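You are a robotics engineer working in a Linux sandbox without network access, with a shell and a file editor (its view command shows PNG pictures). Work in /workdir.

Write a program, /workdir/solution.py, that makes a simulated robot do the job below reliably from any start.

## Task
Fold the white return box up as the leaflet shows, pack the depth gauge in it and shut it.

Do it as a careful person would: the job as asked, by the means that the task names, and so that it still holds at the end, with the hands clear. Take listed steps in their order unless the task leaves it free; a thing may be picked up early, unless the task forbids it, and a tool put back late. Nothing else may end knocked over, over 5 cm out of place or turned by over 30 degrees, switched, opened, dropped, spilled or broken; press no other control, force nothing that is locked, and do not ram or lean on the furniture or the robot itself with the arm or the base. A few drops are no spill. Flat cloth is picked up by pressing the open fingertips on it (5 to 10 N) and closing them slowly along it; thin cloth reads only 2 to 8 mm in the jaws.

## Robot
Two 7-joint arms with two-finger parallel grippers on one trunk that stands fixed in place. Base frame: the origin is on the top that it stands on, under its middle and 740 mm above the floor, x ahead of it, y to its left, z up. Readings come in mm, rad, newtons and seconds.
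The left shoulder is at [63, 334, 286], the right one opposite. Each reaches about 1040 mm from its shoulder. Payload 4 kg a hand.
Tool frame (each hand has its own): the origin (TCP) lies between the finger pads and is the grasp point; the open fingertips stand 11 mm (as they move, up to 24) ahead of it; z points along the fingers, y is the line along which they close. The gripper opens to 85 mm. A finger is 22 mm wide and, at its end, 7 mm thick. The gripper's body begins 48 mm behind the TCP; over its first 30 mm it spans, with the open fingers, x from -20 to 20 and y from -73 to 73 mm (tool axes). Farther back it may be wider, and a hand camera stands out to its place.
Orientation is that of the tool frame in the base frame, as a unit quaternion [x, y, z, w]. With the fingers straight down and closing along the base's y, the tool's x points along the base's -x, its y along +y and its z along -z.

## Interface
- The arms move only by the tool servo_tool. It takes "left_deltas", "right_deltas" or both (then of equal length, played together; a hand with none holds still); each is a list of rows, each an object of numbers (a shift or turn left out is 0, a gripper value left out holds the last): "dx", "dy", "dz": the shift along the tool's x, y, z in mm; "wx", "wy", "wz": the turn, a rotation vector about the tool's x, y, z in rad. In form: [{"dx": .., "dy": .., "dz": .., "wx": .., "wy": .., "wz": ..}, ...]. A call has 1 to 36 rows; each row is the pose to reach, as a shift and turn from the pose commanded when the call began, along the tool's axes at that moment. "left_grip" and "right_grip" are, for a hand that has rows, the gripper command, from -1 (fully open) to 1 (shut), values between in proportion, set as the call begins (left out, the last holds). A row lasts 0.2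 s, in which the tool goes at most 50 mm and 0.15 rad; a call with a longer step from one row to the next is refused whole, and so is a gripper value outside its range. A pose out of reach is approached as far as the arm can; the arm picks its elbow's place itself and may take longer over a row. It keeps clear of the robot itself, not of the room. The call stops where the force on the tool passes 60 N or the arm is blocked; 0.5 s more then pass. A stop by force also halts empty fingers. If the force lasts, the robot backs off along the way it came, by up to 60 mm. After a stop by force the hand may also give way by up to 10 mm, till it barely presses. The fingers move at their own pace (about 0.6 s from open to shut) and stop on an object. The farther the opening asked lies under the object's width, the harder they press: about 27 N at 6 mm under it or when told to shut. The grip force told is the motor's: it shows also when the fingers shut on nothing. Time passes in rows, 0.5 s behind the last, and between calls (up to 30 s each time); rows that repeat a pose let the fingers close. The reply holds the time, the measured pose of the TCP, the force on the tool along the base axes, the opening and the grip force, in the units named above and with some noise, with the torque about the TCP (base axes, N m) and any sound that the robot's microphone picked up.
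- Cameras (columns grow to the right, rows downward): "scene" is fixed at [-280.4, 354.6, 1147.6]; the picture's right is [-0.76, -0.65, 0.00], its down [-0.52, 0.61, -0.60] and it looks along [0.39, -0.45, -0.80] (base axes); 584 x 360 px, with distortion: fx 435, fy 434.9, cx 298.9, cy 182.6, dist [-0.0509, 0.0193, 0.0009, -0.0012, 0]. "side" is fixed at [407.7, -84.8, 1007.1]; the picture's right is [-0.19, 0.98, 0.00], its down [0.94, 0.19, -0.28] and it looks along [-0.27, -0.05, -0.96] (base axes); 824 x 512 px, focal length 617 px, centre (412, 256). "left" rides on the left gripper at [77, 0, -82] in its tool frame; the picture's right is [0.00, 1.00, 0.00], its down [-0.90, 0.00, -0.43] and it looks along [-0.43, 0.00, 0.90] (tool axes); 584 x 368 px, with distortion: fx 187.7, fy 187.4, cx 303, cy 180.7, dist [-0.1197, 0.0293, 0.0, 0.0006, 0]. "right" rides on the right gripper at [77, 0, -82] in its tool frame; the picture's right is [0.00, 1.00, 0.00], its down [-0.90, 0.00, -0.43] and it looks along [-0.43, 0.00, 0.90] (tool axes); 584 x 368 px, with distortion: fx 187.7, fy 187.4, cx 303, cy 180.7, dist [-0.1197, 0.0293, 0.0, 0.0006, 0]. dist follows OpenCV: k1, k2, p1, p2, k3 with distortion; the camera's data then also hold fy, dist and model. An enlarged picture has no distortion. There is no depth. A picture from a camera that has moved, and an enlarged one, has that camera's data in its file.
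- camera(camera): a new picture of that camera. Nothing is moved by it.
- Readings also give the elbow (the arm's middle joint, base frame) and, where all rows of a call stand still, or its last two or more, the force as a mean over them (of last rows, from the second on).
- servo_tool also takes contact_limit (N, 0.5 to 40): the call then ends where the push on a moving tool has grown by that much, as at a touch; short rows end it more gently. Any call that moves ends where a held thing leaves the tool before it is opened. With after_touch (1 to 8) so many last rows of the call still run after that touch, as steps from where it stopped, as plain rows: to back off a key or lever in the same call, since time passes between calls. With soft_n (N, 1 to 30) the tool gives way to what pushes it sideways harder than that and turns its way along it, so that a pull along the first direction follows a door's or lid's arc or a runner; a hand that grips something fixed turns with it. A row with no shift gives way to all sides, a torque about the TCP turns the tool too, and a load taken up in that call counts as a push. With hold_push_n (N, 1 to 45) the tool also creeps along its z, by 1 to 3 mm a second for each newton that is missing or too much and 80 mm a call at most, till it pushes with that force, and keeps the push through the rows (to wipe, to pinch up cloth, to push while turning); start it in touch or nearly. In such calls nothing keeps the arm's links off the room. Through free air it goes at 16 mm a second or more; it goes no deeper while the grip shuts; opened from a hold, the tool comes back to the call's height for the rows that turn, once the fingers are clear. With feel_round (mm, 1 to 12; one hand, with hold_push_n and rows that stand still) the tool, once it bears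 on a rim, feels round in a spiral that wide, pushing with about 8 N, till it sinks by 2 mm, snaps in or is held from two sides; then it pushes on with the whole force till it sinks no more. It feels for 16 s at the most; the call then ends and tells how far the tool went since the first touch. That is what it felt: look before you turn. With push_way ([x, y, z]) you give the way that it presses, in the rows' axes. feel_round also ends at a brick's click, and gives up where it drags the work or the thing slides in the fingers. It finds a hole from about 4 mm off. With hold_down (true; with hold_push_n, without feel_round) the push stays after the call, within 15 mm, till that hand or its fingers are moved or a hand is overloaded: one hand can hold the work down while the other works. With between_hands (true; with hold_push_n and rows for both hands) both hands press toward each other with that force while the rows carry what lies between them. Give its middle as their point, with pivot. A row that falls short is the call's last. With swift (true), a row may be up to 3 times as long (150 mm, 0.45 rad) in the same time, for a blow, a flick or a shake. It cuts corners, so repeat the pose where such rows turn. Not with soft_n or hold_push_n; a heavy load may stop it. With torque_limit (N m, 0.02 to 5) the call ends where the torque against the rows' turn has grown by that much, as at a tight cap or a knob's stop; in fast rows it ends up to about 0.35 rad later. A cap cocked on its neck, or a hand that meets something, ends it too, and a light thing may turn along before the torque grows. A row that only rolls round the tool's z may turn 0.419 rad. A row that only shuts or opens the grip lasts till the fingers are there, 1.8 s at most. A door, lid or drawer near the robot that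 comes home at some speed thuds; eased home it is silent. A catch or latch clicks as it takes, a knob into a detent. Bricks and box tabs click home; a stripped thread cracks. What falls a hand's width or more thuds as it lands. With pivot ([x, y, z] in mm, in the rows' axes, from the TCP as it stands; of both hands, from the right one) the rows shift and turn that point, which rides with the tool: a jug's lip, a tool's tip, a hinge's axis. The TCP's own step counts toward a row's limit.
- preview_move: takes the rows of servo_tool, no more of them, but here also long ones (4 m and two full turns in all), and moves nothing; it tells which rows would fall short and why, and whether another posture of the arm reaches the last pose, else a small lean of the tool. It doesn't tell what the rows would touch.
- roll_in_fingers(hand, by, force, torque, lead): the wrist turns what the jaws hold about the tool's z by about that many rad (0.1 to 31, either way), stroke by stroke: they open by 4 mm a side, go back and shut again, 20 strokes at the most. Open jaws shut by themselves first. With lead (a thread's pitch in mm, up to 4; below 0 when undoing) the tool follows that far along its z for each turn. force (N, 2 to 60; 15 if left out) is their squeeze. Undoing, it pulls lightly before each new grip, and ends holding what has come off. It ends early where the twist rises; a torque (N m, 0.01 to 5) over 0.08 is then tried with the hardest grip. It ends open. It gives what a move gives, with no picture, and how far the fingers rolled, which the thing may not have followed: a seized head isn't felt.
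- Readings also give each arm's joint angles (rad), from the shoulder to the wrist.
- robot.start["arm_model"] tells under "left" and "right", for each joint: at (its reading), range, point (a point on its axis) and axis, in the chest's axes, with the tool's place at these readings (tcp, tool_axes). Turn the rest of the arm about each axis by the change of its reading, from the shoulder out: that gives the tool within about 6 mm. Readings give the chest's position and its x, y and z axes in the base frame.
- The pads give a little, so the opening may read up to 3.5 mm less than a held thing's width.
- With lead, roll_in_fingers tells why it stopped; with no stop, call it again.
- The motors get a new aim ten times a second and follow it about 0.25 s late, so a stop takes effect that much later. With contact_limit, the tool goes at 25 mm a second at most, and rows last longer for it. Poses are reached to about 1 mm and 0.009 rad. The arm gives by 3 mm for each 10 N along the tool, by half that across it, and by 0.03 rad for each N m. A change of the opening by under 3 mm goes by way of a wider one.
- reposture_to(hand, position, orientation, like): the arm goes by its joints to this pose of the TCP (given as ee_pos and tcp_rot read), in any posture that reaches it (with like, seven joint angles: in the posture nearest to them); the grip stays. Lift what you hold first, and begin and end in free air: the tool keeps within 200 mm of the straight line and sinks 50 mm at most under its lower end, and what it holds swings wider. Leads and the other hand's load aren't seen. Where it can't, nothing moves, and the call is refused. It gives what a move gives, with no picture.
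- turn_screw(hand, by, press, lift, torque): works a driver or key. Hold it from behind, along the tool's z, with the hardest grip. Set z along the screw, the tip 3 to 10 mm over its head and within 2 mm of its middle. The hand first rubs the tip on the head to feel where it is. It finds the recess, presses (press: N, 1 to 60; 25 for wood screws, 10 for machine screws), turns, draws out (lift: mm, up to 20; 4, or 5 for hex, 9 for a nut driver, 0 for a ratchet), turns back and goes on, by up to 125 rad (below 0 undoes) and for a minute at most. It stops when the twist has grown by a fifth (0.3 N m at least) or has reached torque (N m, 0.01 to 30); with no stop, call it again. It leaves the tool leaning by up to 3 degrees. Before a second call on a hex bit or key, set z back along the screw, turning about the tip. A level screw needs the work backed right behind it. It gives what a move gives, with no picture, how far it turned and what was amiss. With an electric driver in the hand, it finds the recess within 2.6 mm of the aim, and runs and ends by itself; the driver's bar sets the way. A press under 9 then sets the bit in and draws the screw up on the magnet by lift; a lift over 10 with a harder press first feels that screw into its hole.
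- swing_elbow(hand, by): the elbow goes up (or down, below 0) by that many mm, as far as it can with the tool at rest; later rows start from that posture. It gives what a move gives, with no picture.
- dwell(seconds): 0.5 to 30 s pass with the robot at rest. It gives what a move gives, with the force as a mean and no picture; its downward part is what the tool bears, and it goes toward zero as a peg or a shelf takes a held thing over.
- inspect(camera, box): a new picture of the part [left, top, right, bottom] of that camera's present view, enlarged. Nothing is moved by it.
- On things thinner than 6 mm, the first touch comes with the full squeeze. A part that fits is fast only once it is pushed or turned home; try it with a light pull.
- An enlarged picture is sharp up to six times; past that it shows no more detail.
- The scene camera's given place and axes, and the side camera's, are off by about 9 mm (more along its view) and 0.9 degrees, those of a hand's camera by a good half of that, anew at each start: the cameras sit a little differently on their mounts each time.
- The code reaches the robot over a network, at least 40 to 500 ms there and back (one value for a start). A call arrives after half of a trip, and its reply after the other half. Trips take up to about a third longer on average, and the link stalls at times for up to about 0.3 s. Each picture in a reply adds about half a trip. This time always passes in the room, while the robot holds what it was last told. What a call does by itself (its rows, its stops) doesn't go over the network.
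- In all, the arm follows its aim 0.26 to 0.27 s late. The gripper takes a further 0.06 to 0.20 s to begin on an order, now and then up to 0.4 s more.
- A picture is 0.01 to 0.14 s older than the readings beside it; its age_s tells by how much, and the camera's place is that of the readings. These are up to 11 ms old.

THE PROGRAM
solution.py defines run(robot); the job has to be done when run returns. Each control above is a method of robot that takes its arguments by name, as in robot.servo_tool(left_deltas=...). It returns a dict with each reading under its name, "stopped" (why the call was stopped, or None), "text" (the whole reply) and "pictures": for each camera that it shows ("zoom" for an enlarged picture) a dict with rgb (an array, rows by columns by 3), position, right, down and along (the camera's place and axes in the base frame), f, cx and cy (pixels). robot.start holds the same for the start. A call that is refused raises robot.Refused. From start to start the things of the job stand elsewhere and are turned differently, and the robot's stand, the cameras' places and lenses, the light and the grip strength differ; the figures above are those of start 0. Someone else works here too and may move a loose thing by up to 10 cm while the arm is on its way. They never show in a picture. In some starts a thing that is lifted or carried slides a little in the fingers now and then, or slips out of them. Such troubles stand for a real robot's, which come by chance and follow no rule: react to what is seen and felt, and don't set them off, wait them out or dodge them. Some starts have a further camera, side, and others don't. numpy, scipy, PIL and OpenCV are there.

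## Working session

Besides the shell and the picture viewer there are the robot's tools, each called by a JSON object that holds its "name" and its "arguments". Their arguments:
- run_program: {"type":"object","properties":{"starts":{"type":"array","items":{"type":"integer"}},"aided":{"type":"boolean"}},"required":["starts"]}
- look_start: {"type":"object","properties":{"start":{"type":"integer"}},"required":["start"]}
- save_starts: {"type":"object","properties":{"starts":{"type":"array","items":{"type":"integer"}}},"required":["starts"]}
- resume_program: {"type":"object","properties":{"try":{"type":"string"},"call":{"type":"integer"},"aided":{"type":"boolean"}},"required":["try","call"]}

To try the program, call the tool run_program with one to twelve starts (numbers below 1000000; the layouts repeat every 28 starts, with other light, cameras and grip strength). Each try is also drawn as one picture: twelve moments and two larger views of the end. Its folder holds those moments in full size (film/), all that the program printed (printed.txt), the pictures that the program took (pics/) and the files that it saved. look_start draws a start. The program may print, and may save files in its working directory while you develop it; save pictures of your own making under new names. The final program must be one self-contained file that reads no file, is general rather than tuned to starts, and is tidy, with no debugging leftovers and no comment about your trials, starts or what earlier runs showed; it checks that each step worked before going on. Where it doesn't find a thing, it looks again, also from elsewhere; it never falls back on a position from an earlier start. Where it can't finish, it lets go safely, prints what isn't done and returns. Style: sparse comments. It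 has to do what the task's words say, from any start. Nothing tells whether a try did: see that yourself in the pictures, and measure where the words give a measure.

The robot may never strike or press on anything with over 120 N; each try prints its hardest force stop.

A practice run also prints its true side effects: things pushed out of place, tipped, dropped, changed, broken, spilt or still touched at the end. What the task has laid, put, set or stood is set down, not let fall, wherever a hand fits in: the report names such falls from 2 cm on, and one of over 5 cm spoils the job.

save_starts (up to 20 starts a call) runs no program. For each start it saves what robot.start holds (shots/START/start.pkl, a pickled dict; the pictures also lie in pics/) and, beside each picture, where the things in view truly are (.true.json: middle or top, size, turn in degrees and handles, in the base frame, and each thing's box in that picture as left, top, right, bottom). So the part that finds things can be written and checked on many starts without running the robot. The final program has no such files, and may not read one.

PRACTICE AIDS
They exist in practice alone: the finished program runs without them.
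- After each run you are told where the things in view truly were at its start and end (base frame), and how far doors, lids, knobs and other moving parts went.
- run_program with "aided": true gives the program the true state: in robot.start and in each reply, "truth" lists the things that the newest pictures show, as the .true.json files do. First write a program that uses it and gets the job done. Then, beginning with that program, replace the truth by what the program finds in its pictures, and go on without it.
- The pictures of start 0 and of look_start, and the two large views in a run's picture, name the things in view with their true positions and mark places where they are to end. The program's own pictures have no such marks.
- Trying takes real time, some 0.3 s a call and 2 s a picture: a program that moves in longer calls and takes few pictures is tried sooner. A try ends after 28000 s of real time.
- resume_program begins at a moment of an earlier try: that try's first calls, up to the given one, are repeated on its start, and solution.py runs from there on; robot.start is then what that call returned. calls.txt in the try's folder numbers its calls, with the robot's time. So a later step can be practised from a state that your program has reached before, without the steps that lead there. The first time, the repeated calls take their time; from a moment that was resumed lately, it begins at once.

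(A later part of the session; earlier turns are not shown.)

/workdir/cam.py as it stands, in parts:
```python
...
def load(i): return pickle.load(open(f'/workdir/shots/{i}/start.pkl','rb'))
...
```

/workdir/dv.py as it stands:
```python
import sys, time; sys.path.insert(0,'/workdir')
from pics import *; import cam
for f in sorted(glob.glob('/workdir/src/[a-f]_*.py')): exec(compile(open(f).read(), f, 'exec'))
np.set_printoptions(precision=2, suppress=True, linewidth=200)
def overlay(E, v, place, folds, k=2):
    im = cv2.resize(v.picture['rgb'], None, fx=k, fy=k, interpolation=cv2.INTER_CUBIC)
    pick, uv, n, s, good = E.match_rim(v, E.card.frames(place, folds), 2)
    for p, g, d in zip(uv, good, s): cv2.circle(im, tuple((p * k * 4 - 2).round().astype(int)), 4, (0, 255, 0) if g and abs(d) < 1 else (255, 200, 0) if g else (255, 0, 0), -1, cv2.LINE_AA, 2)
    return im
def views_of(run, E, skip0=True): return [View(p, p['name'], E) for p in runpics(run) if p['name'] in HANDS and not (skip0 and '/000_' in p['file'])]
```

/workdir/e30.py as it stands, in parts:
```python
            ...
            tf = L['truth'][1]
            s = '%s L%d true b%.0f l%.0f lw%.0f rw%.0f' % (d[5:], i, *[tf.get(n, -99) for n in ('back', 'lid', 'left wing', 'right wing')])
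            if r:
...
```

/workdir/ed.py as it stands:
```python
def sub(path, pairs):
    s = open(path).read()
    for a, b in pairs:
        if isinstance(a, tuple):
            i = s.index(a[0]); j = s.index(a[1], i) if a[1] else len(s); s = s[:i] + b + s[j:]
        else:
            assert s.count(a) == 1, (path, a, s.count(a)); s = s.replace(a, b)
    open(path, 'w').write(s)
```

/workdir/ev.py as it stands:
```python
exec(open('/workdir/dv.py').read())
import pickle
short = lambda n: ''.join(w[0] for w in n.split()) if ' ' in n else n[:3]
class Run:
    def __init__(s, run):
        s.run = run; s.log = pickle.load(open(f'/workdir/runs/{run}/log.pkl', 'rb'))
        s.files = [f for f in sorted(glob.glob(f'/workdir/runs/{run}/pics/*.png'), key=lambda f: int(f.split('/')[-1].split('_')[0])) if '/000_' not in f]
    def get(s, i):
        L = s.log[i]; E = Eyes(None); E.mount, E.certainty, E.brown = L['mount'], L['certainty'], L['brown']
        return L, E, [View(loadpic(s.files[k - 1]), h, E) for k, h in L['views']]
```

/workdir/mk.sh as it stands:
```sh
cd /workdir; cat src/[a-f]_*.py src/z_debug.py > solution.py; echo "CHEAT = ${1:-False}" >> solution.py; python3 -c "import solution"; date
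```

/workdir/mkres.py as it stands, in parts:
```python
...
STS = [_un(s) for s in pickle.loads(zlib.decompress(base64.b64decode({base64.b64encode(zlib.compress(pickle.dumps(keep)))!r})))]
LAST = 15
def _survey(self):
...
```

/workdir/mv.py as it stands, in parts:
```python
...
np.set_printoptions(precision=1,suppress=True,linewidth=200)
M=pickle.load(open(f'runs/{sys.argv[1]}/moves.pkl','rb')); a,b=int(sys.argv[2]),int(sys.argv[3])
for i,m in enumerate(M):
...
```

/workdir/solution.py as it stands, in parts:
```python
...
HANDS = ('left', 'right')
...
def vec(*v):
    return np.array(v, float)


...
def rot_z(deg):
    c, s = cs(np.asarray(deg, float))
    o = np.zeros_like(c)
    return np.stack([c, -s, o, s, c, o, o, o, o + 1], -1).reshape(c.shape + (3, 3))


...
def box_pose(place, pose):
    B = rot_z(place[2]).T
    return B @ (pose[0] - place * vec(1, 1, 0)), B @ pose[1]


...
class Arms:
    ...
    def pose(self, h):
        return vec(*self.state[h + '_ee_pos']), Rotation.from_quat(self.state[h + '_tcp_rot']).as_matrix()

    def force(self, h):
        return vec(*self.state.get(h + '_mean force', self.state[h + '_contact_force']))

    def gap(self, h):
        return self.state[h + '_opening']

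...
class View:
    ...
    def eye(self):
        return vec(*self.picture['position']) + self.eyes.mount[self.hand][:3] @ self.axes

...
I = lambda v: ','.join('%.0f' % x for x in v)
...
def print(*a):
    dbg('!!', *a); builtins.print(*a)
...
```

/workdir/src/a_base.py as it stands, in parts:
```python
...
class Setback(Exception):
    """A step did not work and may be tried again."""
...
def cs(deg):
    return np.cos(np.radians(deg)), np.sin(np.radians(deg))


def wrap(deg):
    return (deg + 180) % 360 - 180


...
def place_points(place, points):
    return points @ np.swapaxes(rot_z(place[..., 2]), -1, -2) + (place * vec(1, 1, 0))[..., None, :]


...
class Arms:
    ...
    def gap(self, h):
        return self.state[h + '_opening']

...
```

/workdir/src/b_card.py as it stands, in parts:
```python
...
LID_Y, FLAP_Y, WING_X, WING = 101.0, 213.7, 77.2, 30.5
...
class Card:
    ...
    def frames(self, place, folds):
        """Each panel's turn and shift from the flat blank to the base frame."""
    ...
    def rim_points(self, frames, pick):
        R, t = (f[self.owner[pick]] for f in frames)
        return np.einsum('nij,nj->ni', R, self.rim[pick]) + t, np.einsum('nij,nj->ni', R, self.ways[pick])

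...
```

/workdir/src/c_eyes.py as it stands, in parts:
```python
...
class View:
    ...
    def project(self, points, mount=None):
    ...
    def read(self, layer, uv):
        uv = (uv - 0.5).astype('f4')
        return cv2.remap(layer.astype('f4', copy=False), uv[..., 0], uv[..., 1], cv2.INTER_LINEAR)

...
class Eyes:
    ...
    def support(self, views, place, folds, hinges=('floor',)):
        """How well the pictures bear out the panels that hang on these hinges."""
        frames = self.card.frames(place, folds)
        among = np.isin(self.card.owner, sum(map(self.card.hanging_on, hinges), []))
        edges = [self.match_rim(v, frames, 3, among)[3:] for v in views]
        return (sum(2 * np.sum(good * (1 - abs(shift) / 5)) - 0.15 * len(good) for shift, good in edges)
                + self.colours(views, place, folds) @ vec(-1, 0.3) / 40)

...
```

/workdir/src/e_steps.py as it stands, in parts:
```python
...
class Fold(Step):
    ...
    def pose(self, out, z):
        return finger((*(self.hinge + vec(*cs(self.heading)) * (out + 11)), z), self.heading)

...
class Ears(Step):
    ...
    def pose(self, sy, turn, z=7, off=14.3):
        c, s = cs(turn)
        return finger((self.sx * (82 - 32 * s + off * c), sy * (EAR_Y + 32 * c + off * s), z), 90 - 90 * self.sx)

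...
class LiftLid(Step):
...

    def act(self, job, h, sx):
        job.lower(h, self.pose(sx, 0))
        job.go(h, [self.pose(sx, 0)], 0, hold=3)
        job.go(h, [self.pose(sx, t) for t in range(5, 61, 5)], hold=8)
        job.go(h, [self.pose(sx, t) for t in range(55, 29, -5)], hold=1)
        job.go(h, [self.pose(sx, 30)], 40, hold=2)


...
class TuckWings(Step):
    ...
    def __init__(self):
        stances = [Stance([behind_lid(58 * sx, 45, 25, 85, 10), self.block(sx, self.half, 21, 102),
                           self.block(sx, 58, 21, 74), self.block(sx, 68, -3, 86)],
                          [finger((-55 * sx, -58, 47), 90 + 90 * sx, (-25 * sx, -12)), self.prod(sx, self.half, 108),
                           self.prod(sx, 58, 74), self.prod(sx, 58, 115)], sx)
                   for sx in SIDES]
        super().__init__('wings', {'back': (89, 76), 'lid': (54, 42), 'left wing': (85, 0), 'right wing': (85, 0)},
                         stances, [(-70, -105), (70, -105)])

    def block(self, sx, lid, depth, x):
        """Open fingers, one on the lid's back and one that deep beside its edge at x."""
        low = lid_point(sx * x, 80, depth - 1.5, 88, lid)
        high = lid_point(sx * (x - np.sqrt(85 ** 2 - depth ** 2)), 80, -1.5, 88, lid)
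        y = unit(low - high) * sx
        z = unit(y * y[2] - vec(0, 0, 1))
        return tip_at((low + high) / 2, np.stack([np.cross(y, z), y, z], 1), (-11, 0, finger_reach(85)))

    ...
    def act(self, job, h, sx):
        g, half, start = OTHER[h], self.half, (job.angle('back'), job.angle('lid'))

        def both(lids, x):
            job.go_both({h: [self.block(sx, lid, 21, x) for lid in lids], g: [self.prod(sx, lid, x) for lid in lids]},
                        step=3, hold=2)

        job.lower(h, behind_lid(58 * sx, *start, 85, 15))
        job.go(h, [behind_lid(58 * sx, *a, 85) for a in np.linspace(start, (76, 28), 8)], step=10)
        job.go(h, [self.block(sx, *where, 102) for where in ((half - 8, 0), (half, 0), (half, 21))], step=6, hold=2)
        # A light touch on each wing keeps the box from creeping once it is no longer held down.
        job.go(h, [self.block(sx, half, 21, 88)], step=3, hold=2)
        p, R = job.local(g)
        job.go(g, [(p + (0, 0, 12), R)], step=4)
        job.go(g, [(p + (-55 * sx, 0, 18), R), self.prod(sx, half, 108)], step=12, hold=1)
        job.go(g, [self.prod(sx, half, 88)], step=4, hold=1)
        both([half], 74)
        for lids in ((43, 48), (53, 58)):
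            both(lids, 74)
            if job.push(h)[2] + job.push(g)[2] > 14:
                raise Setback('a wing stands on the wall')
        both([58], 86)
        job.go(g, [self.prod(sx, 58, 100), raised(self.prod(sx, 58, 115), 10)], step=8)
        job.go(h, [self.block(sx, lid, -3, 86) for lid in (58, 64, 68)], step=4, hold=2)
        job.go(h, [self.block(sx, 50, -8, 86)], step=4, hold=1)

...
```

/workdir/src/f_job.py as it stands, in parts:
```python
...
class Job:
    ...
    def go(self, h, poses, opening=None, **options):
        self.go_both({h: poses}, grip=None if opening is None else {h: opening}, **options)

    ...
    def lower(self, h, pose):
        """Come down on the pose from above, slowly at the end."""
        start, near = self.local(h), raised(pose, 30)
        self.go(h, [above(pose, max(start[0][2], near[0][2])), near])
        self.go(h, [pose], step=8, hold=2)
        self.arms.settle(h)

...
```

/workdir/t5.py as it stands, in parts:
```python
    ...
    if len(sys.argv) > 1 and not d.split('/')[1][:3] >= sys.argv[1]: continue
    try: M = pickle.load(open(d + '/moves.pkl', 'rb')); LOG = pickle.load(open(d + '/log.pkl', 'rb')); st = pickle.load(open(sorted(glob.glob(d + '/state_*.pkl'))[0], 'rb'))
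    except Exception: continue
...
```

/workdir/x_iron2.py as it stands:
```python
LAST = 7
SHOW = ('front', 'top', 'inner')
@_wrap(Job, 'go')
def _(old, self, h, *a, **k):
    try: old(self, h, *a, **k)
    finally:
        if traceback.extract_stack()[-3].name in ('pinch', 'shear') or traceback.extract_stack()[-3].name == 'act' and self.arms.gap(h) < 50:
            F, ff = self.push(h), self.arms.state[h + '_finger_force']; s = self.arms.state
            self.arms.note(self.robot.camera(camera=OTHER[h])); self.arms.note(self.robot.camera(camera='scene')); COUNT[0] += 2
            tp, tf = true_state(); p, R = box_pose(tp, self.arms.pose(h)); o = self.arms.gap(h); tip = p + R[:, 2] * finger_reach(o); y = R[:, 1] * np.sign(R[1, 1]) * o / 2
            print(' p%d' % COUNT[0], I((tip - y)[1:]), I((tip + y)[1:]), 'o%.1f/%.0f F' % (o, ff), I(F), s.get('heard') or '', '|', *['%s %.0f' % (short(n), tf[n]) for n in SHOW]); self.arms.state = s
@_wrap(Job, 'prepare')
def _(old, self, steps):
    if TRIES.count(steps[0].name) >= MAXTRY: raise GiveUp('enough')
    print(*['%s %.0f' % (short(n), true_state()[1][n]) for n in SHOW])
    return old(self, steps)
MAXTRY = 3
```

```bash
cd /workdir; for s in 1014 1016; do echo == $s; sed -n '/^7 /,$p' runs/089_start$s/dbg.txt | cut -c1-160; done; grep -B3 -A4 "stop row" runs/089_start1011/dbg.txt runs/089_start1013/dbg.txt -h | cut -c1-150
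cat > t8.py <<'E'
"""lift-lid trace"""
import pickle, glob, sys, numpy as np
sys.path.insert(0, '.')
from solution import *
for f in sorted(glob.glob(f'runs/{sys.argv[1]}/moves.pkl')):
    d = f.rsplit('/', 1)[0]; M = pickle.load(open(f, 'rb')); L = pickle.load(open(d + '/log.pkl', 'rb'))
    idx = [i for i, x in enumerate(L) if x['usual'].get('back') == 24 and x['ok']]
    wings = ' '.join('%s%.0f' % (k[0], x['folds'][k]) for x in L for k in x['usual'] if 'wing' in k and x['usual'][k] == 58 and x['ok'])
    for i in idx[:int(sys.argv[2])]:
        A = [x for x in L[:i] if x['near']][-1]
        ms = [m for m in M if 'time' in m and A['time'] < m['time'] <= L[i]['time']]
        h = max(HANDS, key=lambda h: ms[0][h + '_opening']); out = []
        for m in ms[1:4]:
            p, R = box_pose(A['place'], (vec(*m[h + '_ee_pos']), Rotation.from_quat(m[h + '_tcp_rot']).as_matrix()))
            out.append(I(p + R[:, 2] * 24) + ' F' + I(rot_z(A['place'][2]).T @ vec(*m.get(h + '_mean force', m[h + '_contact_force']))) + ' o%.1f' % m[h + '_opening'])
        builtins.print(d[6:].replace('_start', ':'), wings, h[0], ' | '.join(out), 'back %.0f' % L[i]['folds']['back'], 'shift', I(box_pose(A['place'], (L[i]['place'] * (1, 1, 0), np.eye(3)))[0][:2]))
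E
python3 t8.py '089*' 2
```

```text
== 1014
7 LEFT WING t500 342,-431,-40 l2 r21
  L29  lw 42
8 RIGHT WING t552 344,-435,-39 r3 r27
  L32  rw 55
  > 342,-383,-80 off 
  > 280,-279,-130 off 
9 FLAP t642 280,-279,-130 r3 r29
  L39  fla 75
10 LID OFF THE TABLE t692 278,-276,-130 r5 r28
  L42  bac 1
10 LID OFF THE TABLE t726 269,-280,-138 r5 r28
  L45  bac 0
  > 261,-220,-140 off 
10 LID OFF THE TABLE t789 261,-220,-140 r5 r28
  L50  bac 0
  > 300,-224,-180 off 
10 LID OFF THE TABLE t857 300,-224,-180 r5 r28
  L55  bac 0
  > 341,-261,-180 off 
10 LID OFF THE TABLE t916 341,-261,-180 r4 r26
  L60  bac 0
!! Stopped: dev abort. Not done: lid off the table, back wall, depth gauge, wings, flap and lid.
real 843 cpu 59 elbows 19 [81.5 35.3  1.6]
== 1016
7 LEFT WING t663 221,-260,260 l0 r28
  L40  lw 47
8 RIGHT WING t702 222,-262,260 r4 r29
  L43  rw 56
9 FLAP t740 222,-259,260 r5 r28
  L46  fla 73
  > 284,-276,230 off 
10 LID OFF THE TABLE t830 284,-276,230 r5 r28
  L51  bac 0
10 LID OFF THE TABLE t866 278,-280,225 r5 r28
  L54  bac -0
  > 281,-220,230 off 
10 LID OFF THE TABLE t917 281,-220,230 r5 r28
  L59  bac 0
  > 261,-160,221 off 
10 LID OFF THE TABLE t968 261,-160,221 r5 r26
  L64  bac 0
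  > 341,-201,170 off 
10 LID OFF THE TABLE t1026 341,-201,170 r4 r29
  L69  bac 0
!! Stopped: dev abort. Not done: lid off the table, back wall, depth gauge, wings, flap and lid.
real 952 cpu 74 elbows 15 [89.8 41.7  1.5]
8 LEFT WING t812 138,63,-450 l0 r21
  L42  lw 59
9 FLAP t857 138,61,-450 l1 r16
   stop row 4 (right hand): the arm was blocked (hand on something outside) 0,0,-1 -2,0,2 prepare press
!! crease of the flap: stopped in row 4 (right hand): the arm was blocked (hand on something outside); the commanded pose is now the measured one
9 FLAP t890 139,60,-449 l1 r15
  L47  fla 68
  > 242,181,-401 off 
--
  gauge 188,172,36 -> 350,350,90
   stop row 4 (right hand): the force on the tool passed its limit at 60 N (the reading 1,1,0 2,1,2 arrange slide
!! left side: stopped in row 4 (right hand): the force on the tool passed its limit at 60 N (the readings are from after the stop); the commanded pose
  > 282,-25,35 off -18,15,15
  > 345,3,11 off 5,3,11
0 LEFT SIDE t208 345,4,12 l2 r29
89:1008 l50 r54 l 77,150,13 F0,-0,0 o40.0 | 78,150,14 F-2,3,5 o3.4 | 78,98,82 F-1,5,3 o2.7 back 22 shift -0,0
89:1009 l53 r56 r -77,150,11 F-0,-0,-1 o40.3 | -78,150,14 F-0,1,3 o2.9 | -77,98,84 F3,2,-1 o2.9 back 24 shift -0,-1
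89:1010 l58 r55 r -77,150,12 F0,-0,-0 o40.2 | -77,149,13 F1,0,2 o2.9 | -79,98,82 F1,0,-4 o2.9 back 23 shift -0,-1
89:1011 r61 l59 l 77,150,13 F0,0,-1 o40.1 | 78,149,12 F0,-0,2 o2.9 | 78,96,82 F-2,1,-3 o3.0 back 26 shift 0,1
89:1012 l61 r64 r -78,149,13 F0,-0,-0 o39.6 | -77,150,13 F0,0,3 o2.7 | -77,98,83 F1,3,-1 o2.7 back 25 shift -0,-0
89:1013 l52 r57 r 79,149,11 F-0,0,-0 o40.0 | 78,149,14 F1,-0,3 o3.0 | 78,98,83 F2,-0,-3 o3.0 back 23 shift 2,-1
89:1014 l42 r55 r -82,150,14 F-5,1,3 o41.2 | -77,151,12 F-6,4,3 o0.4 | -76,150,12 F0,0,1 o0.4 back 1 shift 8,-6
89:1014 l42 r55 r -77,149,12 F-1,0,1 o40.3 | -78,151,12 F0,-0,-0 o0.0 | -78,98,83 F0,0,0 o0.0 back 0 shift -1,-2
89:1015 l45 r56 l 78,150,12 F-0,0,-0 o40.0 | 78,150,12 F1,-0,1 o2.7 | 78,96,85 F1,0,-6 o2.7 back 24 shift -1,1
89:1016 l47 r56 r -80,151,14 F-5,1,3 o41.4 | -81,154,16 F-8,6,9 o7.5 | -76,144,30 F-1,0,1 o0.0 back 0 shift 5,-2
89:1016 l47 r56 r -76,150,12 F-1,-0,2 o39.9 | -78,150,12 F1,0,1 o0.1 | -80,96,84 F-0,0,0 o0.1 back -0 shift -1,-1
89:1018 l52 r56 r -77,149,12 F-0,-0,-0 o40.2 | -78,150,14 F-0,0,4 o2.7 | -77,98,84 F1,2,-1 o2.7 back 25 shift -1,-0
89:1019 l50 r53 r -78,150,11 F-0,0,-0 o40.0 | -79,150,14 F-1,0,3 o2.7 | -77,98,84 F1,3,-1 o2.7 back 24 shift -0,0
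89:1021 l52 r52 l 78,151,12 F0,-0,-0 o40.2 | 77,151,13 F-1,1,4 o3.0 | 77,98,83 F-1,3,1 o3.0 back 24 shift -1,0
```

```bash
cd /workdir && cat > t9.py <<'E'
exec(open('/workdir/ev.py').read())
from PIL import Image
ims=[]
for run, idx in (('089_start1014', (29, 31, 32, 39, 40, 41, 42)), ('089_start1016', (40, 42, 43, 46, 49, 50, 51))):
    R = Run(run); row=[]
    for i in idx:
        L, E, V = R.get(i)
        sup = lambda w: [E.support(V, L['place'], {**L['folds'], w: a}, [w]) for a in range(20, 71, 5)]
        print(run, i, L['near'], L['place'], 'left', 20 + 5 * np.argmax(sup('left wing')), 'right', 20 + 5 * np.argmax(sup('right wing')), np.round(sup('left wing')).astype(int))
    L, E, V = R.get(idx[-2])
    for v in V:
        im = cv2.resize(v.picture['rgb'], None, fx=3, fy=3, interpolation=cv2.INTER_CUBIC)
        pts = E.card.rim_points(E.card.frames(L['place'], L['folds']), slice(None, None, 1))[0]
        for q in v.project(pts): cv2.circle(im, (int(q[0]*3+1), int(q[1]*3+1)), 1, (255,0,0), -1)
        c = v.project(place_points(L['place'], vec((0, 100, 20))))[0]*3
        row.append(cv2.getRectSubPix(im, (640, 480), tuple(map(float, c))))
    ims.append(np.concatenate(row, 1))
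Image.fromarray(np.concatenate(ims)).save('/tmp/t9.png')
E
python3 t9.py
```

```text
089_start1014 29 False [ 343.6  -434.65  -39.13] left 40 right 20 [297 301 312 329 354 346 332 299 301 295 290]
089_start1014 31 True [ 343.48 -434.07  -39.39] left 40 right 20 [347 347 349 352 367 345 340 343 343 343 343]
089_start1014 32 False [ 341.67 -431.53  -39.04] left 45 right 50 [233 236 233 232 253 255 237 232 230 226 226]
089_start1014 39 False [ 277.9  -275.65 -129.94] left 25 right 60 [246 256 241 246 248 245 235 214 197 191 182]
089_start1014 40 False [ 277.44 -276.52 -129.78] left 45 right 55 [323 328 326 323 337 340 328 304 284 278 274]
089_start1014 41 True [ 277.81 -277.45 -129.79] left 45 right 55 [363 364 363 366 379 386 381 366 359 355 352]
089_start1014 42 False [ 268.52 -279.91 -137.67] left 20 right 60 [293 285 275 252 235 224 217 209 203 199 197]
089_start1016 40 False [ 221.62 -261.68  259.55] left 50 right 20 [292 294 298 305 347 354 356 321 307 302 292]
089_start1016 42 True [ 222.63 -261.68  259.27] left 45 right 20 [353 362 371 380 384 400 394 386 388 389 388]
089_start1016 43 False [ 222.   -259.02  259.99] left 50 right 50 [266 265 266 269 274 295 297 279 273 273 272]
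089_start1016 46 False [ 219.03 -259.72  260.68] left 50 right 55 [234 238 245 255 267 271 275 261 239 223 212]
089_start1016 49 False [ 282.25 -276.49  230.14] left 50 right 55 [305 311 319 322 335 354 361 346 326 313 298]
089_start1016 50 True [ 282.18 -277.78  230.45] left 50 right 40 [410 412 414 416 423 439 448 440 426 420 417]
089_start1016 51 False [ 277.59 -280.19  225.17] left 30 right 55 [291 295 303 297 295 283 266 250 233 226 223]
```

View /tmp/t9.png

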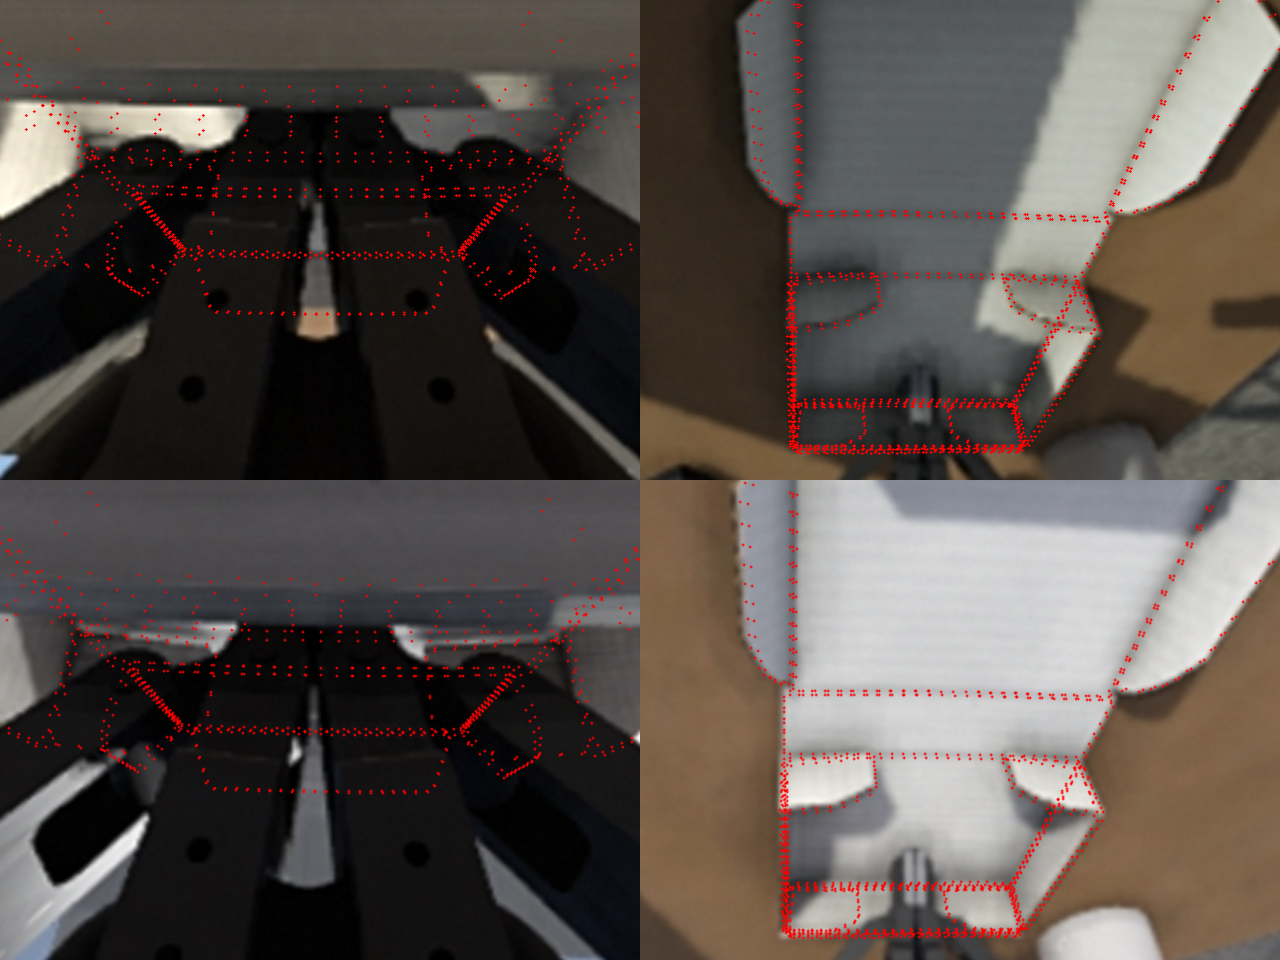

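```bash
cd /workdir && python3 - <<'E'
from ed import sub
sub('src/e_steps.py', [("""    def act(self, job, h, sx):
        job.lower(h, self.pose(sx, 0))
        job.go(h, [self.pose(sx, 0)], 0, hold=3)
""", """    def scoop(self, sx, wing, gap=0):
        \"\"\"The outer finger against the edge of the wing, rising with it so that a low wing does not jam.\"\"\"
        (p, R), (c, s) = self.pose(sx, 0), cs(wing)
        return p + (sx * (WING * c + 1.5 * s - 21 + gap), 0, WING * s - 14.5), R

    def act(self, job, h, sx):
        job.lower(h, self.scoop(sx, 22, gap=5))
        job.go(h, [self.scoop(sx, t) for t in np.linspace(22, 64, 7)], hold=2)
        job.go(h, [self.scoop(sx, 64)], 24, hold=2)
        job.go(h, [self.pose(sx, 0)], step=4, hold=2)
        job.go(h, [self.pose(sx, 0)], 0, hold=3)
        if not 1.5 < job.arms.gap(h) < 6:
            raise Setback('the wing is not in the fingers')
"""), ("self.block(sx, self.half, 21, 102)", "self.block(sx, self.half, 21, 107)"), ("self.block(sx, *where, 102)", "self.block(sx, *where, 107)")])
s = open('x_iron2.py').read().replace("LAST = 7", "LAST = 15").replace("('front', 'top', 'inner')", "('back', 'lid', 'left wing', 'right wing')")
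s = s.replace("traceback.extract_stack()[-3].name in ('pinch', 'shear') or traceback.extract_stack()[-3].name == 'act' and self.arms.gap(h) < 50", "TRIES[-1:] == ['lid off the table'] and 'act' in [f.name for f in traceback.extract_stack()]").replace("I((tip - y)[1:]), I((tip + y)[1:])", "I(tip), I(wrap(tp - self.place))")
open('x_lift.py', 'w').write(s)
E
python3 mkres.py 089_start1014:10,089_start1016:10 x_lift.py False; python3 - <<'E'
import pickle
M=pickle.load(open('/workdir/runs/089_start1016/moves.pkl','rb'))
print([(k+1,m['time']) for k,m in enumerate(M) if m['by'][-1]=='rise' and 830<m['time']<900])
E
```

```text
resume 089_start1014 call 339
resume 089_start1016 call 382
[(392, 830.5), (413, 866.5), (432, 897.1)]
```

{"name": "resume_program", "arguments": {"try": "089_start1014", "call": 339, "aided": true}}

```text
start 1014: the program ran to its end; ended at 961 s after 151 calls; force stops 0; side effects: none; picture: runs/090_start1014/film.png
truly, at the start (base frame, mm): white return box middle [269.0, -367.0, 2.0], turned -42.0 degrees; depth gauge middle [458.0, -470.0, 10.0], turned -96.0 degrees; white return box inside top [270.0, -366.0, 3.0], turned -42.0 degrees; leaflet middle [589.0, -150.0, 133.0], turned -39.0 degrees; white return box left lid wing middle [307.0, -188.0, 2.0], turned to 0.0 degrees (shut 90.0, open 0.0); white return box lid flap middle [421.0, -196.0, 2.0], turned to 0.0 degrees (shut 90.0, open 0.0); white return box lid middle [373.0, -250.0, 2.0], turned to -0.0 degrees (shut 90.0, open 0.0); white return box right front ear middle [289.0, -496.0, 2.0], turned to -0.0 degrees (shut 90.0, open 0.0); white return box right side middle [344.0, -435.0, 2.0], turned to 0.0 degrees (shut 90.0, open 0.0);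 white return box left back ear middle [247.0, -240.0, 2.0], turned to 0.0 degrees (shut 90.0, open 0.0); white return box right back ear middle [398.0, -374.0, 2.0], turned to 0.0 degrees (shut 90.0, open 0.0); white return box back wall middle [323.0, -307.0, 2.0], turned to -0.0 degrees (shut 90.0, open 0.0); white return box right lid wing middle [443.0, -309.0, 2.0], turned to 0.0 degrees (shut 90.0, open 0.0); white return box front wall middle [215.0, -428.0, 2.0], turned to -0.0 degrees (shut 90.0, open 0.0); white return box wall top middle [200.0, -445.0, 2.0], turned to -0.0 degrees (shut 90.0, open 0.0); white return box inner wall middle [185.0, -462.0, 2.0], turned to 0.0 degrees (shut 90.0, open 0.0)
truly, at the end (base frame, mm): white return box middle [356.0, -396.0, 2.0], turned -119.0 degrees; depth gauge middle [347.0, -399.0, 13.0], turned -120.0 degrees; white return box inside top [358.0, -397.0, 3.0], turned -119.0 degrees; white return box lid middle [360.0, -398.0, 38.0], turned to 92.6 degrees (shut 90.0, open 0.0); white return box wall top middle [305.0, -367.0, 41.0], turned to 81.9 degrees (shut 90.0, open 0.0); white return box back wall middle [410.0, -426.0, 21.0], turned to 90.4 degrees (shut 90.0, open 0.0); white return box inner wall middle [308.0, -369.0, 22.0], turned to 96.9 degrees (shut 90.0, open 0.0); white return box lid flap middle [311.0, -371.0, 19.0], turned to 87.7 degrees (shut 90.0, open 0.0); white return box front wall middle [302.0, -366.0, 21.0], turned to 89.3 degrees (shut 90.0, open 0.0); white return box right lid wing middle [321.0, -465.0, 23.0], turned to 87.1 degrees (shut 90.0, open 0.0); white return box left lid wing middle [397.0, -329.0, 23.0], turned to 87.1 degrees (shut 90.0, open 0.0); white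 return box right back ear middle [378.0, -476.0, 21.0], turned to 89.8 degrees (shut 90.0, open 0.0); white return box left back ear middle [436.0, -372.0, 21.0], turned to 89.8 degrees (shut 90.0, open 0.0); white return box right side middle [316.0, -467.0, 21.0], turned to 89.3 degrees (shut 90.0, open 0.0); white return box left side middle [396.0, -325.0, 21.0], turned to 89.5 degrees (shut 90.0, open 0.0); white return box right front ear middle [277.0, -418.0, 21.0], turned to 89.5 degrees (shut 90.0, open 0.0)
truly, parts that move: white return box left lid wing turns from 90 (shut) to 0 (open) degrees: 0 at the start, -0.1 to 111.6 on the way, 87.1 at the end; white return box lid flap turns from 90 (shut) to 0 (open) degrees: 0 at the start, 0 to 126.5 on the way, 87.7 at the end; white return box lid turns from 90 (shut) to 0 (open) degrees: -0 at the start, -0.4 to 92.6 on the way, 92.6 at the end; white return box right front ear turns from 90 (shut) to 0 (open) degrees: -0 at the start, -64.3 to 150.2 on the way, 89.5 at the end; white return box right side turns from 90 (shut) to 0 (open) degrees: 0 at the start, 0 to 157.1 on the way, 89.3 at the end; white return box left back ear turns from 90 (shut) to 0 (open) degrees: 0 at the start, -47.5 to 150.2 on the way, 89.8 at the end; white return box right back ear turns from 90 (shut) to 0 (open) degrees: 0 at the start, -64.3 to 152.4 on the way, 89.8 at the end; white return box back wall turns from 90 (shut) to 0 (open) degrees: -0 at the start, -0.2 to 90.7 on the way, 90.4 at the end
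bac -0 lid 0 lw 46 rw 59
 p9 -90,149,42 0,1,-0 o40.2/0 F 1,-0,0  | bac 0 lid -0 lw 46 rw 59
 p11 -91,150,10 0,1,-0 o40.2/0 F -0,-0,-0  | bac 0 lid -0 lw 46 rw 59
 p13 -72,151,27 0,1,-0 o40.2/0 F -1,-0,0  | bac 0 lid -0 lw 65 rw 59
 p15 -73,151,26 0,1,-0 o24.4/0 F -1,0,1  | bac 0 lid -0 lw 79 rw 59
 p17 -79,150,13 0,1,-0 o24.4/1 F -2,0,0  | bac 0 lid -0 lw 68 rw 59
 p19 -76,151,13 0,1,1 o3.0/24 F -1,-0,2  | bac 0 lid -0 lw 90 rw 59
 p21 -78,97,84 0,-0,-0 o3.0/24 F 1,3,-1  | bac 57 lid 3 lw 90 rw 59
 p23 -76,134,56 0,1,1 o3.3/24 F -2,-0,0  | bac 28 lid 2 lw 90 rw 59
 p25 -76,134,58 0,1,1 o39.9/0 F -0,-0,-0  | bac 25 lid 1 lw 59 rw 59
bac 25 lid 0 lw 59 rw 59
bac 47 lid 22 lw 59 rw 59
bac 47 lid 22 lw 59 rw 59
bac 89 lid 53 lw 86 rw 85
The box is folded, packed and shut.
```

{"name": "resume_program", "arguments": {"try": "089_start1016", "call": 432, "aided": true}}

```text
start 1016: the program ran to its end; ended at 1176 s after 156 calls; force stops 0; side effects: none; picture: runs/091_start1016/film.png
truly, at the start (base frame, mm): white return box middle [192.0, 88.0, 2.0], turned -13.0 degrees; depth gauge middle [314.0, -98.0, 10.0], turned -61.0 degrees; white return box inside top [193.0, 90.0, 3.0], turned -13.0 degrees; leaflet middle [519.0, 96.0, 133.0], turned -94.0 degrees; white return box right lid wing middle [317.0, 224.0, 2.0], turned to 0.0 degrees (shut 90.0, open 0.0); white return box lid flap middle [243.0, 312.0, 2.0], turned to 0.0 degrees (shut 90.0, open 0.0); white return box right back ear middle [309.0, 145.0, 2.0], turned to 0.0 degrees (shut 90.0, open 0.0); white return box lid middle [227.0, 242.0, 2.0], turned to -0.0 degrees (shut 90.0, open 0.0); white return box right front ear middle [273.0, -14.0, 2.0], turned to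 -0.0 degrees (shut 90.0, open 0.0); white return box right side middle [291.0, 66.0, 2.0], turned to 0.0 degrees (shut 90.0, open 0.0); white return box back wall middle [210.0, 168.0, 2.0], turned to -0.0 degrees (shut 90.0, open 0.0); white return box inner wall middle [164.0, -35.0, 2.0], turned to 0.0 degrees (shut 90.0, open 0.0); white return box left lid wing middle [139.0, 264.0, 2.0], turned to 0.0 degrees (shut 90.0, open 0.0); white return box wall top middle [169.0, -13.0, 2.0], turned to -0.0 degrees (shut 90.0, open 0.0); white return box front wall middle [174.0, 9.0, 2.0], turned to -0.0 degrees (shut 90.0, open 0.0); white return box left back ear middle [112.0, 189.0, 2.0], turned to 0.0 degrees (shut 90.0, open 0.0)
truly, at the end (base frame, mm): white return box middle [337.0, -261.0, 2.0], turned -99.0 degrees; depth gauge middle [333.0, -265.0, 13.0], turned -101.0 degrees; white return box inside top [338.0, -262.0, 3.0], turned -99.0 degrees; white return box lid middle [341.0, -262.0, 39.0], turned to 90.7 degrees (shut 90.0, open 0.0); white return box wall top middle [279.0, -252.0, 41.0], turned to 82.9 degrees (shut 90.0, open 0.0); white return box lid flap middle [286.0, -253.0, 23.0], turned to 89.7 degrees (shut 90.0, open 0.0); white return box back wall middle [397.0, -271.0, 21.0], turned to 90.6 degrees (shut 90.0, open 0.0); white return box inner wall middle [283.0, -252.0, 22.0], turned to 95.9 degrees (shut 90.0, open 0.0); white return box right lid wing middle [326.0, -338.0, 25.0], turned to 86.9 degrees (shut 90.0, open 0.0); white return box front wall middle [276.0, -251.0, 21.0], turned to 89.2 degrees (shut 90.0, open 0.0); white return box left lid wing middle [352.0, -185.0, 25.0], turned to 87.0 degrees (shut 90.0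, open 0.0); white return box right back ear middle [384.0, -330.0, 21.0], turned to 90.0 degrees (shut 90.0, open 0.0); white return box left back ear middle [404.0, -212.0, 21.0], turned to 90.0 degrees (shut 90.0, open 0.0); white return box right side middle [323.0, -342.0, 21.0], turned to 89.0 degrees (shut 90.0, open 0.0); white return box left side middle [350.0, -181.0, 21.0], turned to 89.4 degrees (shut 90.0, open 0.0); white return box right front ear middle [270.0, -309.0, 21.0], turned to 89.5 degrees (shut 90.0, open 0.0)
truly, parts that move: white return box right lid wing turns from 90 (shut) to 0 (open) degrees: 0 at the start, 0 to 110.5 on the way, 86.9 at the end; white return box lid flap turns from 90 (shut) to 0 (open) degrees: 0 at the start, 0 to 121.5 on the way, 89.7 at the end; white return box right back ear turns from 90 (shut) to 0 (open) degrees: 0 at the start, -68.4 to 149 on the way, 90 at the end; white return box lid turns from 90 (shut) to 0 (open) degrees: -0 at the start, -0.2 to 90.7 on the way, 90.7 at the end; white return box right front ear turns from 90 (shut) to 0 (open) degrees: -0 at the start, -68.4 to 151.2 on the way, 89.5 at the end; white return box right side turns from 90 (shut) to 0 (open) degrees: 0 at the start, -0.1 to 158.2 on the way, 89 at the end; white return box back wall turns from 90 (shut) to 0 (open) degrees: -0 at the start, -0.2 to 90.7 on the way, 90.6 at the end; white return box inner wall turns from 90 (shut) to 0 (open) degrees: 0 at the start, 0 to 109.2 on the way, 95.9 at the end
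bac -0 lid -0 lw 34 rw 58
 p9 -93,149,37 -0,1,-0 o40.0/0 F 1,-0,-0  | bac 0 lid -0 lw 34 rw 58
 p11 -92,149,9 -0,-0,-0 o40.0/1 F 0,-0,2  | bac 0 lid -0 lw 34 rw 58
 p13 -73,152,28 -0,-0,-0 o40.4/1 F -1,-0,1  | bac 0 lid -0 lw 61 rw 58
 p15 -74,151,27 -0,-0,-0 o25.1/1 F -2,0,2  | bac 0 lid -0 lw 75 rw 58
 p17 -79,151,13 -0,-0,-0 o25.1/1 F -2,0,1  | bac 0 lid -0 lw 64 rw 58
 p19 -78,150,13 1,-0,-0 o2.5/19 F -1,-1,3  | bac 0 lid -0 lw 90 rw 58
 p21 -77,97,84 1,-0,-0 o3.2/19 F 2,2,-2  | bac 58 lid 3 lw 89 rw 58
 p23 -76,134,55 1,-0,1 o3.2/19 F 0,-2,-2  | bac 28 lid 1 lw 89 rw 58
 p25 -77,136,57 1,-0,1 o40.2/0 F -0,-0,-0  | bac 25 lid 1 lw 51 rw 58
bac 26 lid 0 lw 47 rw 58
bac 46 lid 21 lw 47 rw 58
bac 46 lid 21 lw 47 rw 58
bac 89 lid 55 lw 86 rw 85
The box is folded, packed and shut.
```

```bash
cd /workdir && cp -r src src_bak11 && bash mk.sh
```

```text
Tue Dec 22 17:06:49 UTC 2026
```

{"name": "run_program", "arguments": {"starts": [2022,2023,2024,2027,2030,2032,2035,2036,2037,2040,2031,2038]}}

```text
start 2022: the program ran to its end; ended at 1107 s after 495 calls; force stops 0; side effects: none; picture: runs/092_start2022/film.png
truly, at the start (base frame, mm): white return box middle [269.0, -367.0, 2.0], turned -42.0 degrees; depth gauge middle [458.0, -470.0, 10.0], turned -96.0 degrees; white return box inside top [270.0, -366.0, 3.0], turned -42.0 degrees; leaflet middle [589.0, -150.0, 133.0], turned -39.0 degrees; white return box left lid wing middle [307.0, -188.0, 2.0], turned to 0.0 degrees (shut 90.0, open 0.0); white return box lid flap middle [421.0, -196.0, 2.0], turned to 0.0 degrees (shut 90.0, open 0.0); white return box right side middle [344.0, -435.0, 2.0], turned to 0.0 degrees (shut 90.0, open 0.0); white return box right back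 ear middle [398.0, -374.0, 2.0], turned to 0.0 degrees (shut 90.0, open 0.0); white return box right front ear middle [289.0, -496.0, 2.0], turned to -0.0 degrees (shut 90.0, open 0.0); white return box lid middle [373.0, -250.0, 2.0], turned to -0.0 degrees (shut 90.0, open 0.0); white return box left back ear middle [247.0, -240.0, 2.0], turned to 0.0 degrees (shut 90.0, open 0.0); white return box right lid wing middle [443.0, -309.0, 2.0], turned to 0.0 degrees (shut 90.0, open 0.0); white return box back wall middle [323.0, -307.0, 2.0], turned to -0.0 degrees (shut 90.0, open 0.0); white return box front wall middle [215.0, -428.0, 2.0], turned to -0.0 degrees (shut 90.0, open 0.0); white return box wall top middle [200.0, -445.0, 2.0], turned to -0.0 degrees (shut 90.0, open 0.0); white return box inner wall middle [185.0, -462.0, 2.0], turned to 0.0 degrees (shut 90.0, open 0.0)
truly, at the end (base frame, mm): white return box middle [383.0, -404.0, 2.0], turned 139.0 degrees; depth gauge middle [386.0, -399.0, 13.0], turned 138.0 degrees; white return box inside top [382.0, -406.0, 3.0], turned 139.0 degrees; white return box lid middle [380.0, -408.0, 38.0], turned to 92.1 degrees (shut 90.0, open 0.0); white return box wall top middle [422.0, -360.0, 41.0], turned to 90.9 degrees (shut 90.0, open 0.0); white return box inner wall middle [420.0, -363.0, 21.0], turned to 88.1 degrees (shut 90.0, open 0.0); white return box back wall middle [343.0, -450.0, 21.0], turned to 90.6 degrees (shut 90.0, open 0.0); white return box lid flap middle [417.0, -366.0, 20.0], turned to 88.1 degrees (shut 90.0, open 0.0); white return box front wall middle [424.0, -358.0, 21.0], turned to 89.2 degrees (shut 90.0, open 0.0); white return box right lid wing middle [323.0, -355.0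, 24.0], turned to 87.0 degrees (shut 90.0, open 0.0); white return box left lid wing middle [440.0, -458.0, 24.0], turned to 87.0 degrees (shut 90.0, open 0.0); white return box right back ear middle [300.0, -409.0, 21.0], turned to 90.0 degrees (shut 90.0, open 0.0); white return box right side middle [322.0, -350.0, 21.0], turned to 89.3 degrees (shut 90.0, open 0.0); white return box left back ear middle [390.0, -487.0, 21.0], turned to 90.0 degrees (shut 90.0, open 0.0); white return box left side middle [445.0, -458.0, 21.0], turned to 89.3 degrees (shut 90.0, open 0.0); white return box right front ear middle [379.0, -322.0, 21.0], turned to 89.5 degrees (shut 90.0, open 0.0)
truly, parts that move: white return box left lid wing turns from 90 (shut) to 0 (open) degrees: 0 at the start, 0 to 112.8 on the way, 87 at the end; white return box lid flap turns from 90 (shut) to 0 (open) degrees: 0 at the start, 0 to 123 on the way, 88.1 at the end; white return box right side turns from 90 (shut) to 0 (open) degrees: 0 at the start, 0 to 154.7 on the way, 89.3 at the end; white return box right back ear turns from 90 (shut) to 0 (open) degrees: 0 at the start, -56 to 148.4 on the way, 90 at the end; white return box right front ear turns from 90 (shut) to 0 (open) degrees: -0 at the start, -56.1 to 150.9 on the way, 89.5 at the end; white return box lid turns from 90 (shut) to 0 (open) degrees: -0 at the start, -0.3 to 92.1 on the way, 92.1 at the end; white return box left back ear turns from 90 (shut) to 0 (open) degrees: 0 at the start, -60.5 to 149.7 on the way, 90 at the end; white return box right lid wing turns from 90 (shut) to 0 (open) degrees: 0 at the start, 0 to 111 on the way, 87 at the end
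flap and lid: the flap stands on the wall
The box is folded, packed and shut.

start 2023: the program ran to its end; ended at 1190 s after 522 calls; force stops 0; side effects: none; picture: runs/092_start2023/film.png
truly, at the start (base frame, mm): white return box middle [190.0, -243.0, 2.0], turned -68.0 degrees; depth gauge middle [268.0, -431.0, 10.0], turned -139.0 degrees; white return box inside top [192.0, -243.0, 3.0], turned -68.0 degrees; leaflet middle [365.0, 59.0, 133.0], turned -42.0 degrees; white return box lid flap middle [403.0, -159.0, 2.0], turned to 0.0 degrees (shut 90.0, open 0.0); white return box right back ear middle [302.0, -308.0, 2.0], turned to 0.0 degrees (shut 90.0, open 0.0); white return box right lid wing middle [372.0, -269.0, 2.0], turned to 0.0 degrees (shut 90.0, open 0.0); white return box right side middle [227.0, -337.0, 2.0], turned to 0.0 degrees (shut 90.0, open 0.0); white return box lid middle [336.0, -186.0, 2.0], turned to -0.0 degrees (shut 90.0, open 0.0); white return box left lid wing middle [305.0, -100.0, 2.0], turned to 0.0 degrees (shut 90.0, open 0.0); white return box right front ear middle [151.0, -368.0, 2.0], turned to -0.0 degrees (shut 90.0, open 0.0); white return box back wall middle [266.0, -213.0, 2.0], turned to -0.0 degrees (shut 90.0, open 0.0); white return box left back ear middle [228.0, -120.0, 2.0], turned to 0.0 degrees (shut 90.0, open 0.0)
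truly, at the end (base frame, mm): white return box middle [368.0, -258.0, 2.0], turned 70.0 degrees; depth gauge middle [364.0, -266.0, 13.0], turned -99.0 degrees; white return box inside top [366.0, -258.0, 3.0], turned 70.0 degrees; white return box lid middle [364.0, -257.0, 40.0], turned to 90.3 degrees (shut 90.0, open 0.0); white return box wall top middle [423.0, -279.0, 41.0], turned to 86.0 degrees (shut 90.0, open 0.0); white return box lid flap middle [416.0, -276.0, 24.0], turned to 90.0 degrees (shut 90.0, open 0.0); white return box back wall middle [310.0, -237.0, 21.0], turned to 90.6 degrees (shut 90.0, open 0.0); white return box inner wall middle [419.0, -277.0, 22.0], turned to 93.0 degrees (shut 90.0, open 0.0); white return box right lid wing middle [393.0, -185.0, 25.0], turned to 86.9 degrees (shut 90.0, open 0.0); white return box front wall middle [426.0, -280.0, 21.0], turned to 89.2 degrees (shut 90.0, open 0.0); white return box left lid wing middle [339.0, -331.0, 25.0], turned to 86.9 degrees (shut 90.0, open 0.0); white return box right back ear middle [334.0, -183.0, 21.0], turned to 90.0 degrees (shut 90.0, open 0.0); white return box left back ear middle [293.0, -294.0, 21.0], turned to 90.0 degrees (shut 90.0, open 0.0); white return box right side middle [396.0, -182.0, 21.0], turned to 88.9 degrees (shut 90.0, open 0.0); white return box left side middle [340.0, -335.0, 21.0], turned to 88.9 degrees (shut 90.0, open 0.0); white return box right front ear middle [443.0, -224.0, 21.0], turned to 89.5 degrees (shut 90.0, open 0.0)
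truly, parts that move: white return box lid flap turns from 90 (shut) to 0 (open) degrees: 0 at the start, 0 to 130 on the way, 90 at the end; white return box right back ear turns from 90 (shut) to 0 (open) degrees: 0 at the start, -54.3 to 154.2 on the way, 90 at the end; white return box right lid wing turns from 90 (shut) to 0 (open) degrees: 0 at the start, 0 to 111.1 on the way, 86.9 at the end; white return box right side turns from 90 (shut) to 0 (open) degrees: 0 at the start, 0 to 154 on the way, 88.9 at the end; white return box lid turns from 90 (shut) to 0 (open) degrees: -0 at the start, -3.4 to 90.3 on the way, 90.3 at the end; white return box left lid wing turns from 90 (shut) to 0 (open) degrees: 0 at the start, 0 to 114 on the way, 86.9 at the end; white return box right front ear turns from 90 (shut) to 0 (open) degrees: -0 at the start, -54.4 to 150.9 on the way, 89.5 at the end; white return box back wall turns from 90 (shut) to 0 (open) degrees: -0 at the start, -0.2 to 90.7 on the way, 90.6 at the end
The box is folded, packed and shut.

start 2024: the program ran to its end; ended at 1180 s after 527 calls; force stops 0; side effects: none; picture: runs/092_start2024/film.png
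truly, at the start (base frame, mm): white return box middle [192.0, 88.0, 2.0], turned -13.0 degrees; depth gauge middle [314.0, -98.0, 10.0], turned -61.0 degrees; white return box inside top [193.0, 90.0, 3.0], turned -13.0 degrees; leaflet middle [519.0, 96.0, 133.0], turned -94.0 degrees; white return box right front ear middle [273.0, -14.0, 2.0], turned to -0.0 degrees (shut 90.0, open 0.0); white return box right side middle [291.0, 66.0, 2.0], turned to 0.0 degrees (shut 90.0, open 0.0); white return box right lid wing middle [317.0, 224.0, 2.0], turned to 0.0 degrees (shut 90.0, open 0.0); white return box lid flap middle [243.0, 312.0, 2.0], turned to 0.0 degrees (shut 90.0, open 0.0); white return box right back ear middle [308.0, 145.0, 2.0], turned to 0.0 degrees (shut 90.0, open 0.0); white return box inner wall middle [165.0, -35.0, 2.0], turned to 0.0 degrees (shut 90.0, open 0.0); white return box wall top middle [169.0, -13.0, 2.0], turned to -0.0 degrees (shut 90.0, open 0.0); white return box front wall middle [174.0, 9.0, 2.0], turned to -0.0 degrees (shut 90.0, open 0.0); white return box lid middle [227.0, 242.0, 2.0], turned to -0.0 degrees (shut 90.0, open 0.0)
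truly, at the end (base frame, mm): white return box middle [350.0, -243.0, 2.0], turned -89.0 degrees; depth gauge middle [344.0, -244.0, 13.0], turned -97.0 degrees; white return box inside top [352.0, -243.0, 3.0], turned -89.0 degrees; white return box lid middle [355.0, -242.0, 38.0], turned to 91.5 degrees (shut 90.0, open 0.0); white return box wall top middle [292.0, -244.0, 41.0], turned to 84.1 degrees (shut 90.0, open 0.0); white return box back wall middle [412.0, -241.0, 21.0], turned to 90.6 degrees (shut 90.0, open 0.0); white return box lid flap middle [299.0, -244.0, 21.0], turned to 88.9 degrees (shut 90.0, open 0.0); white return box inner wall middle [295.0, -244.0, 22.0], turned to 94.8 degrees (shut 90.0, open 0.0); white return box right lid wing middle [354.0, -320.0, 24.0], turned to 87.0 degrees (shut 90.0, open 0.0); white return box front wall middle [288.0, -244.0, 21.0], turned to 89.2 degrees (shut 90.0, open 0.0); white return box left lid wing middle [351.0, -165.0, 24.0], turned to 87.0 degrees (shut 90.0, open 0.0); white return box right back ear middle [410.0, -301.0, 21.0], turned to 90.0 degrees (shut 90.0, open 0.0); white return box left back ear middle [407.0, -182.0, 21.0], turned to 90.0 degrees (shut 90.0, open 0.0); white return box right side middle [352.0, -324.0, 21.0], turned to 89.4 degrees (shut 90.0, open 0.0); white return box left side middle [348.0, -161.0, 21.0], turned to 89.1 degrees (shut 90.0, open 0.0); white return box right front ear middle [293.0, -301.0, 21.0], turned to 89.5 degrees (shut 90.0, open 0.0)
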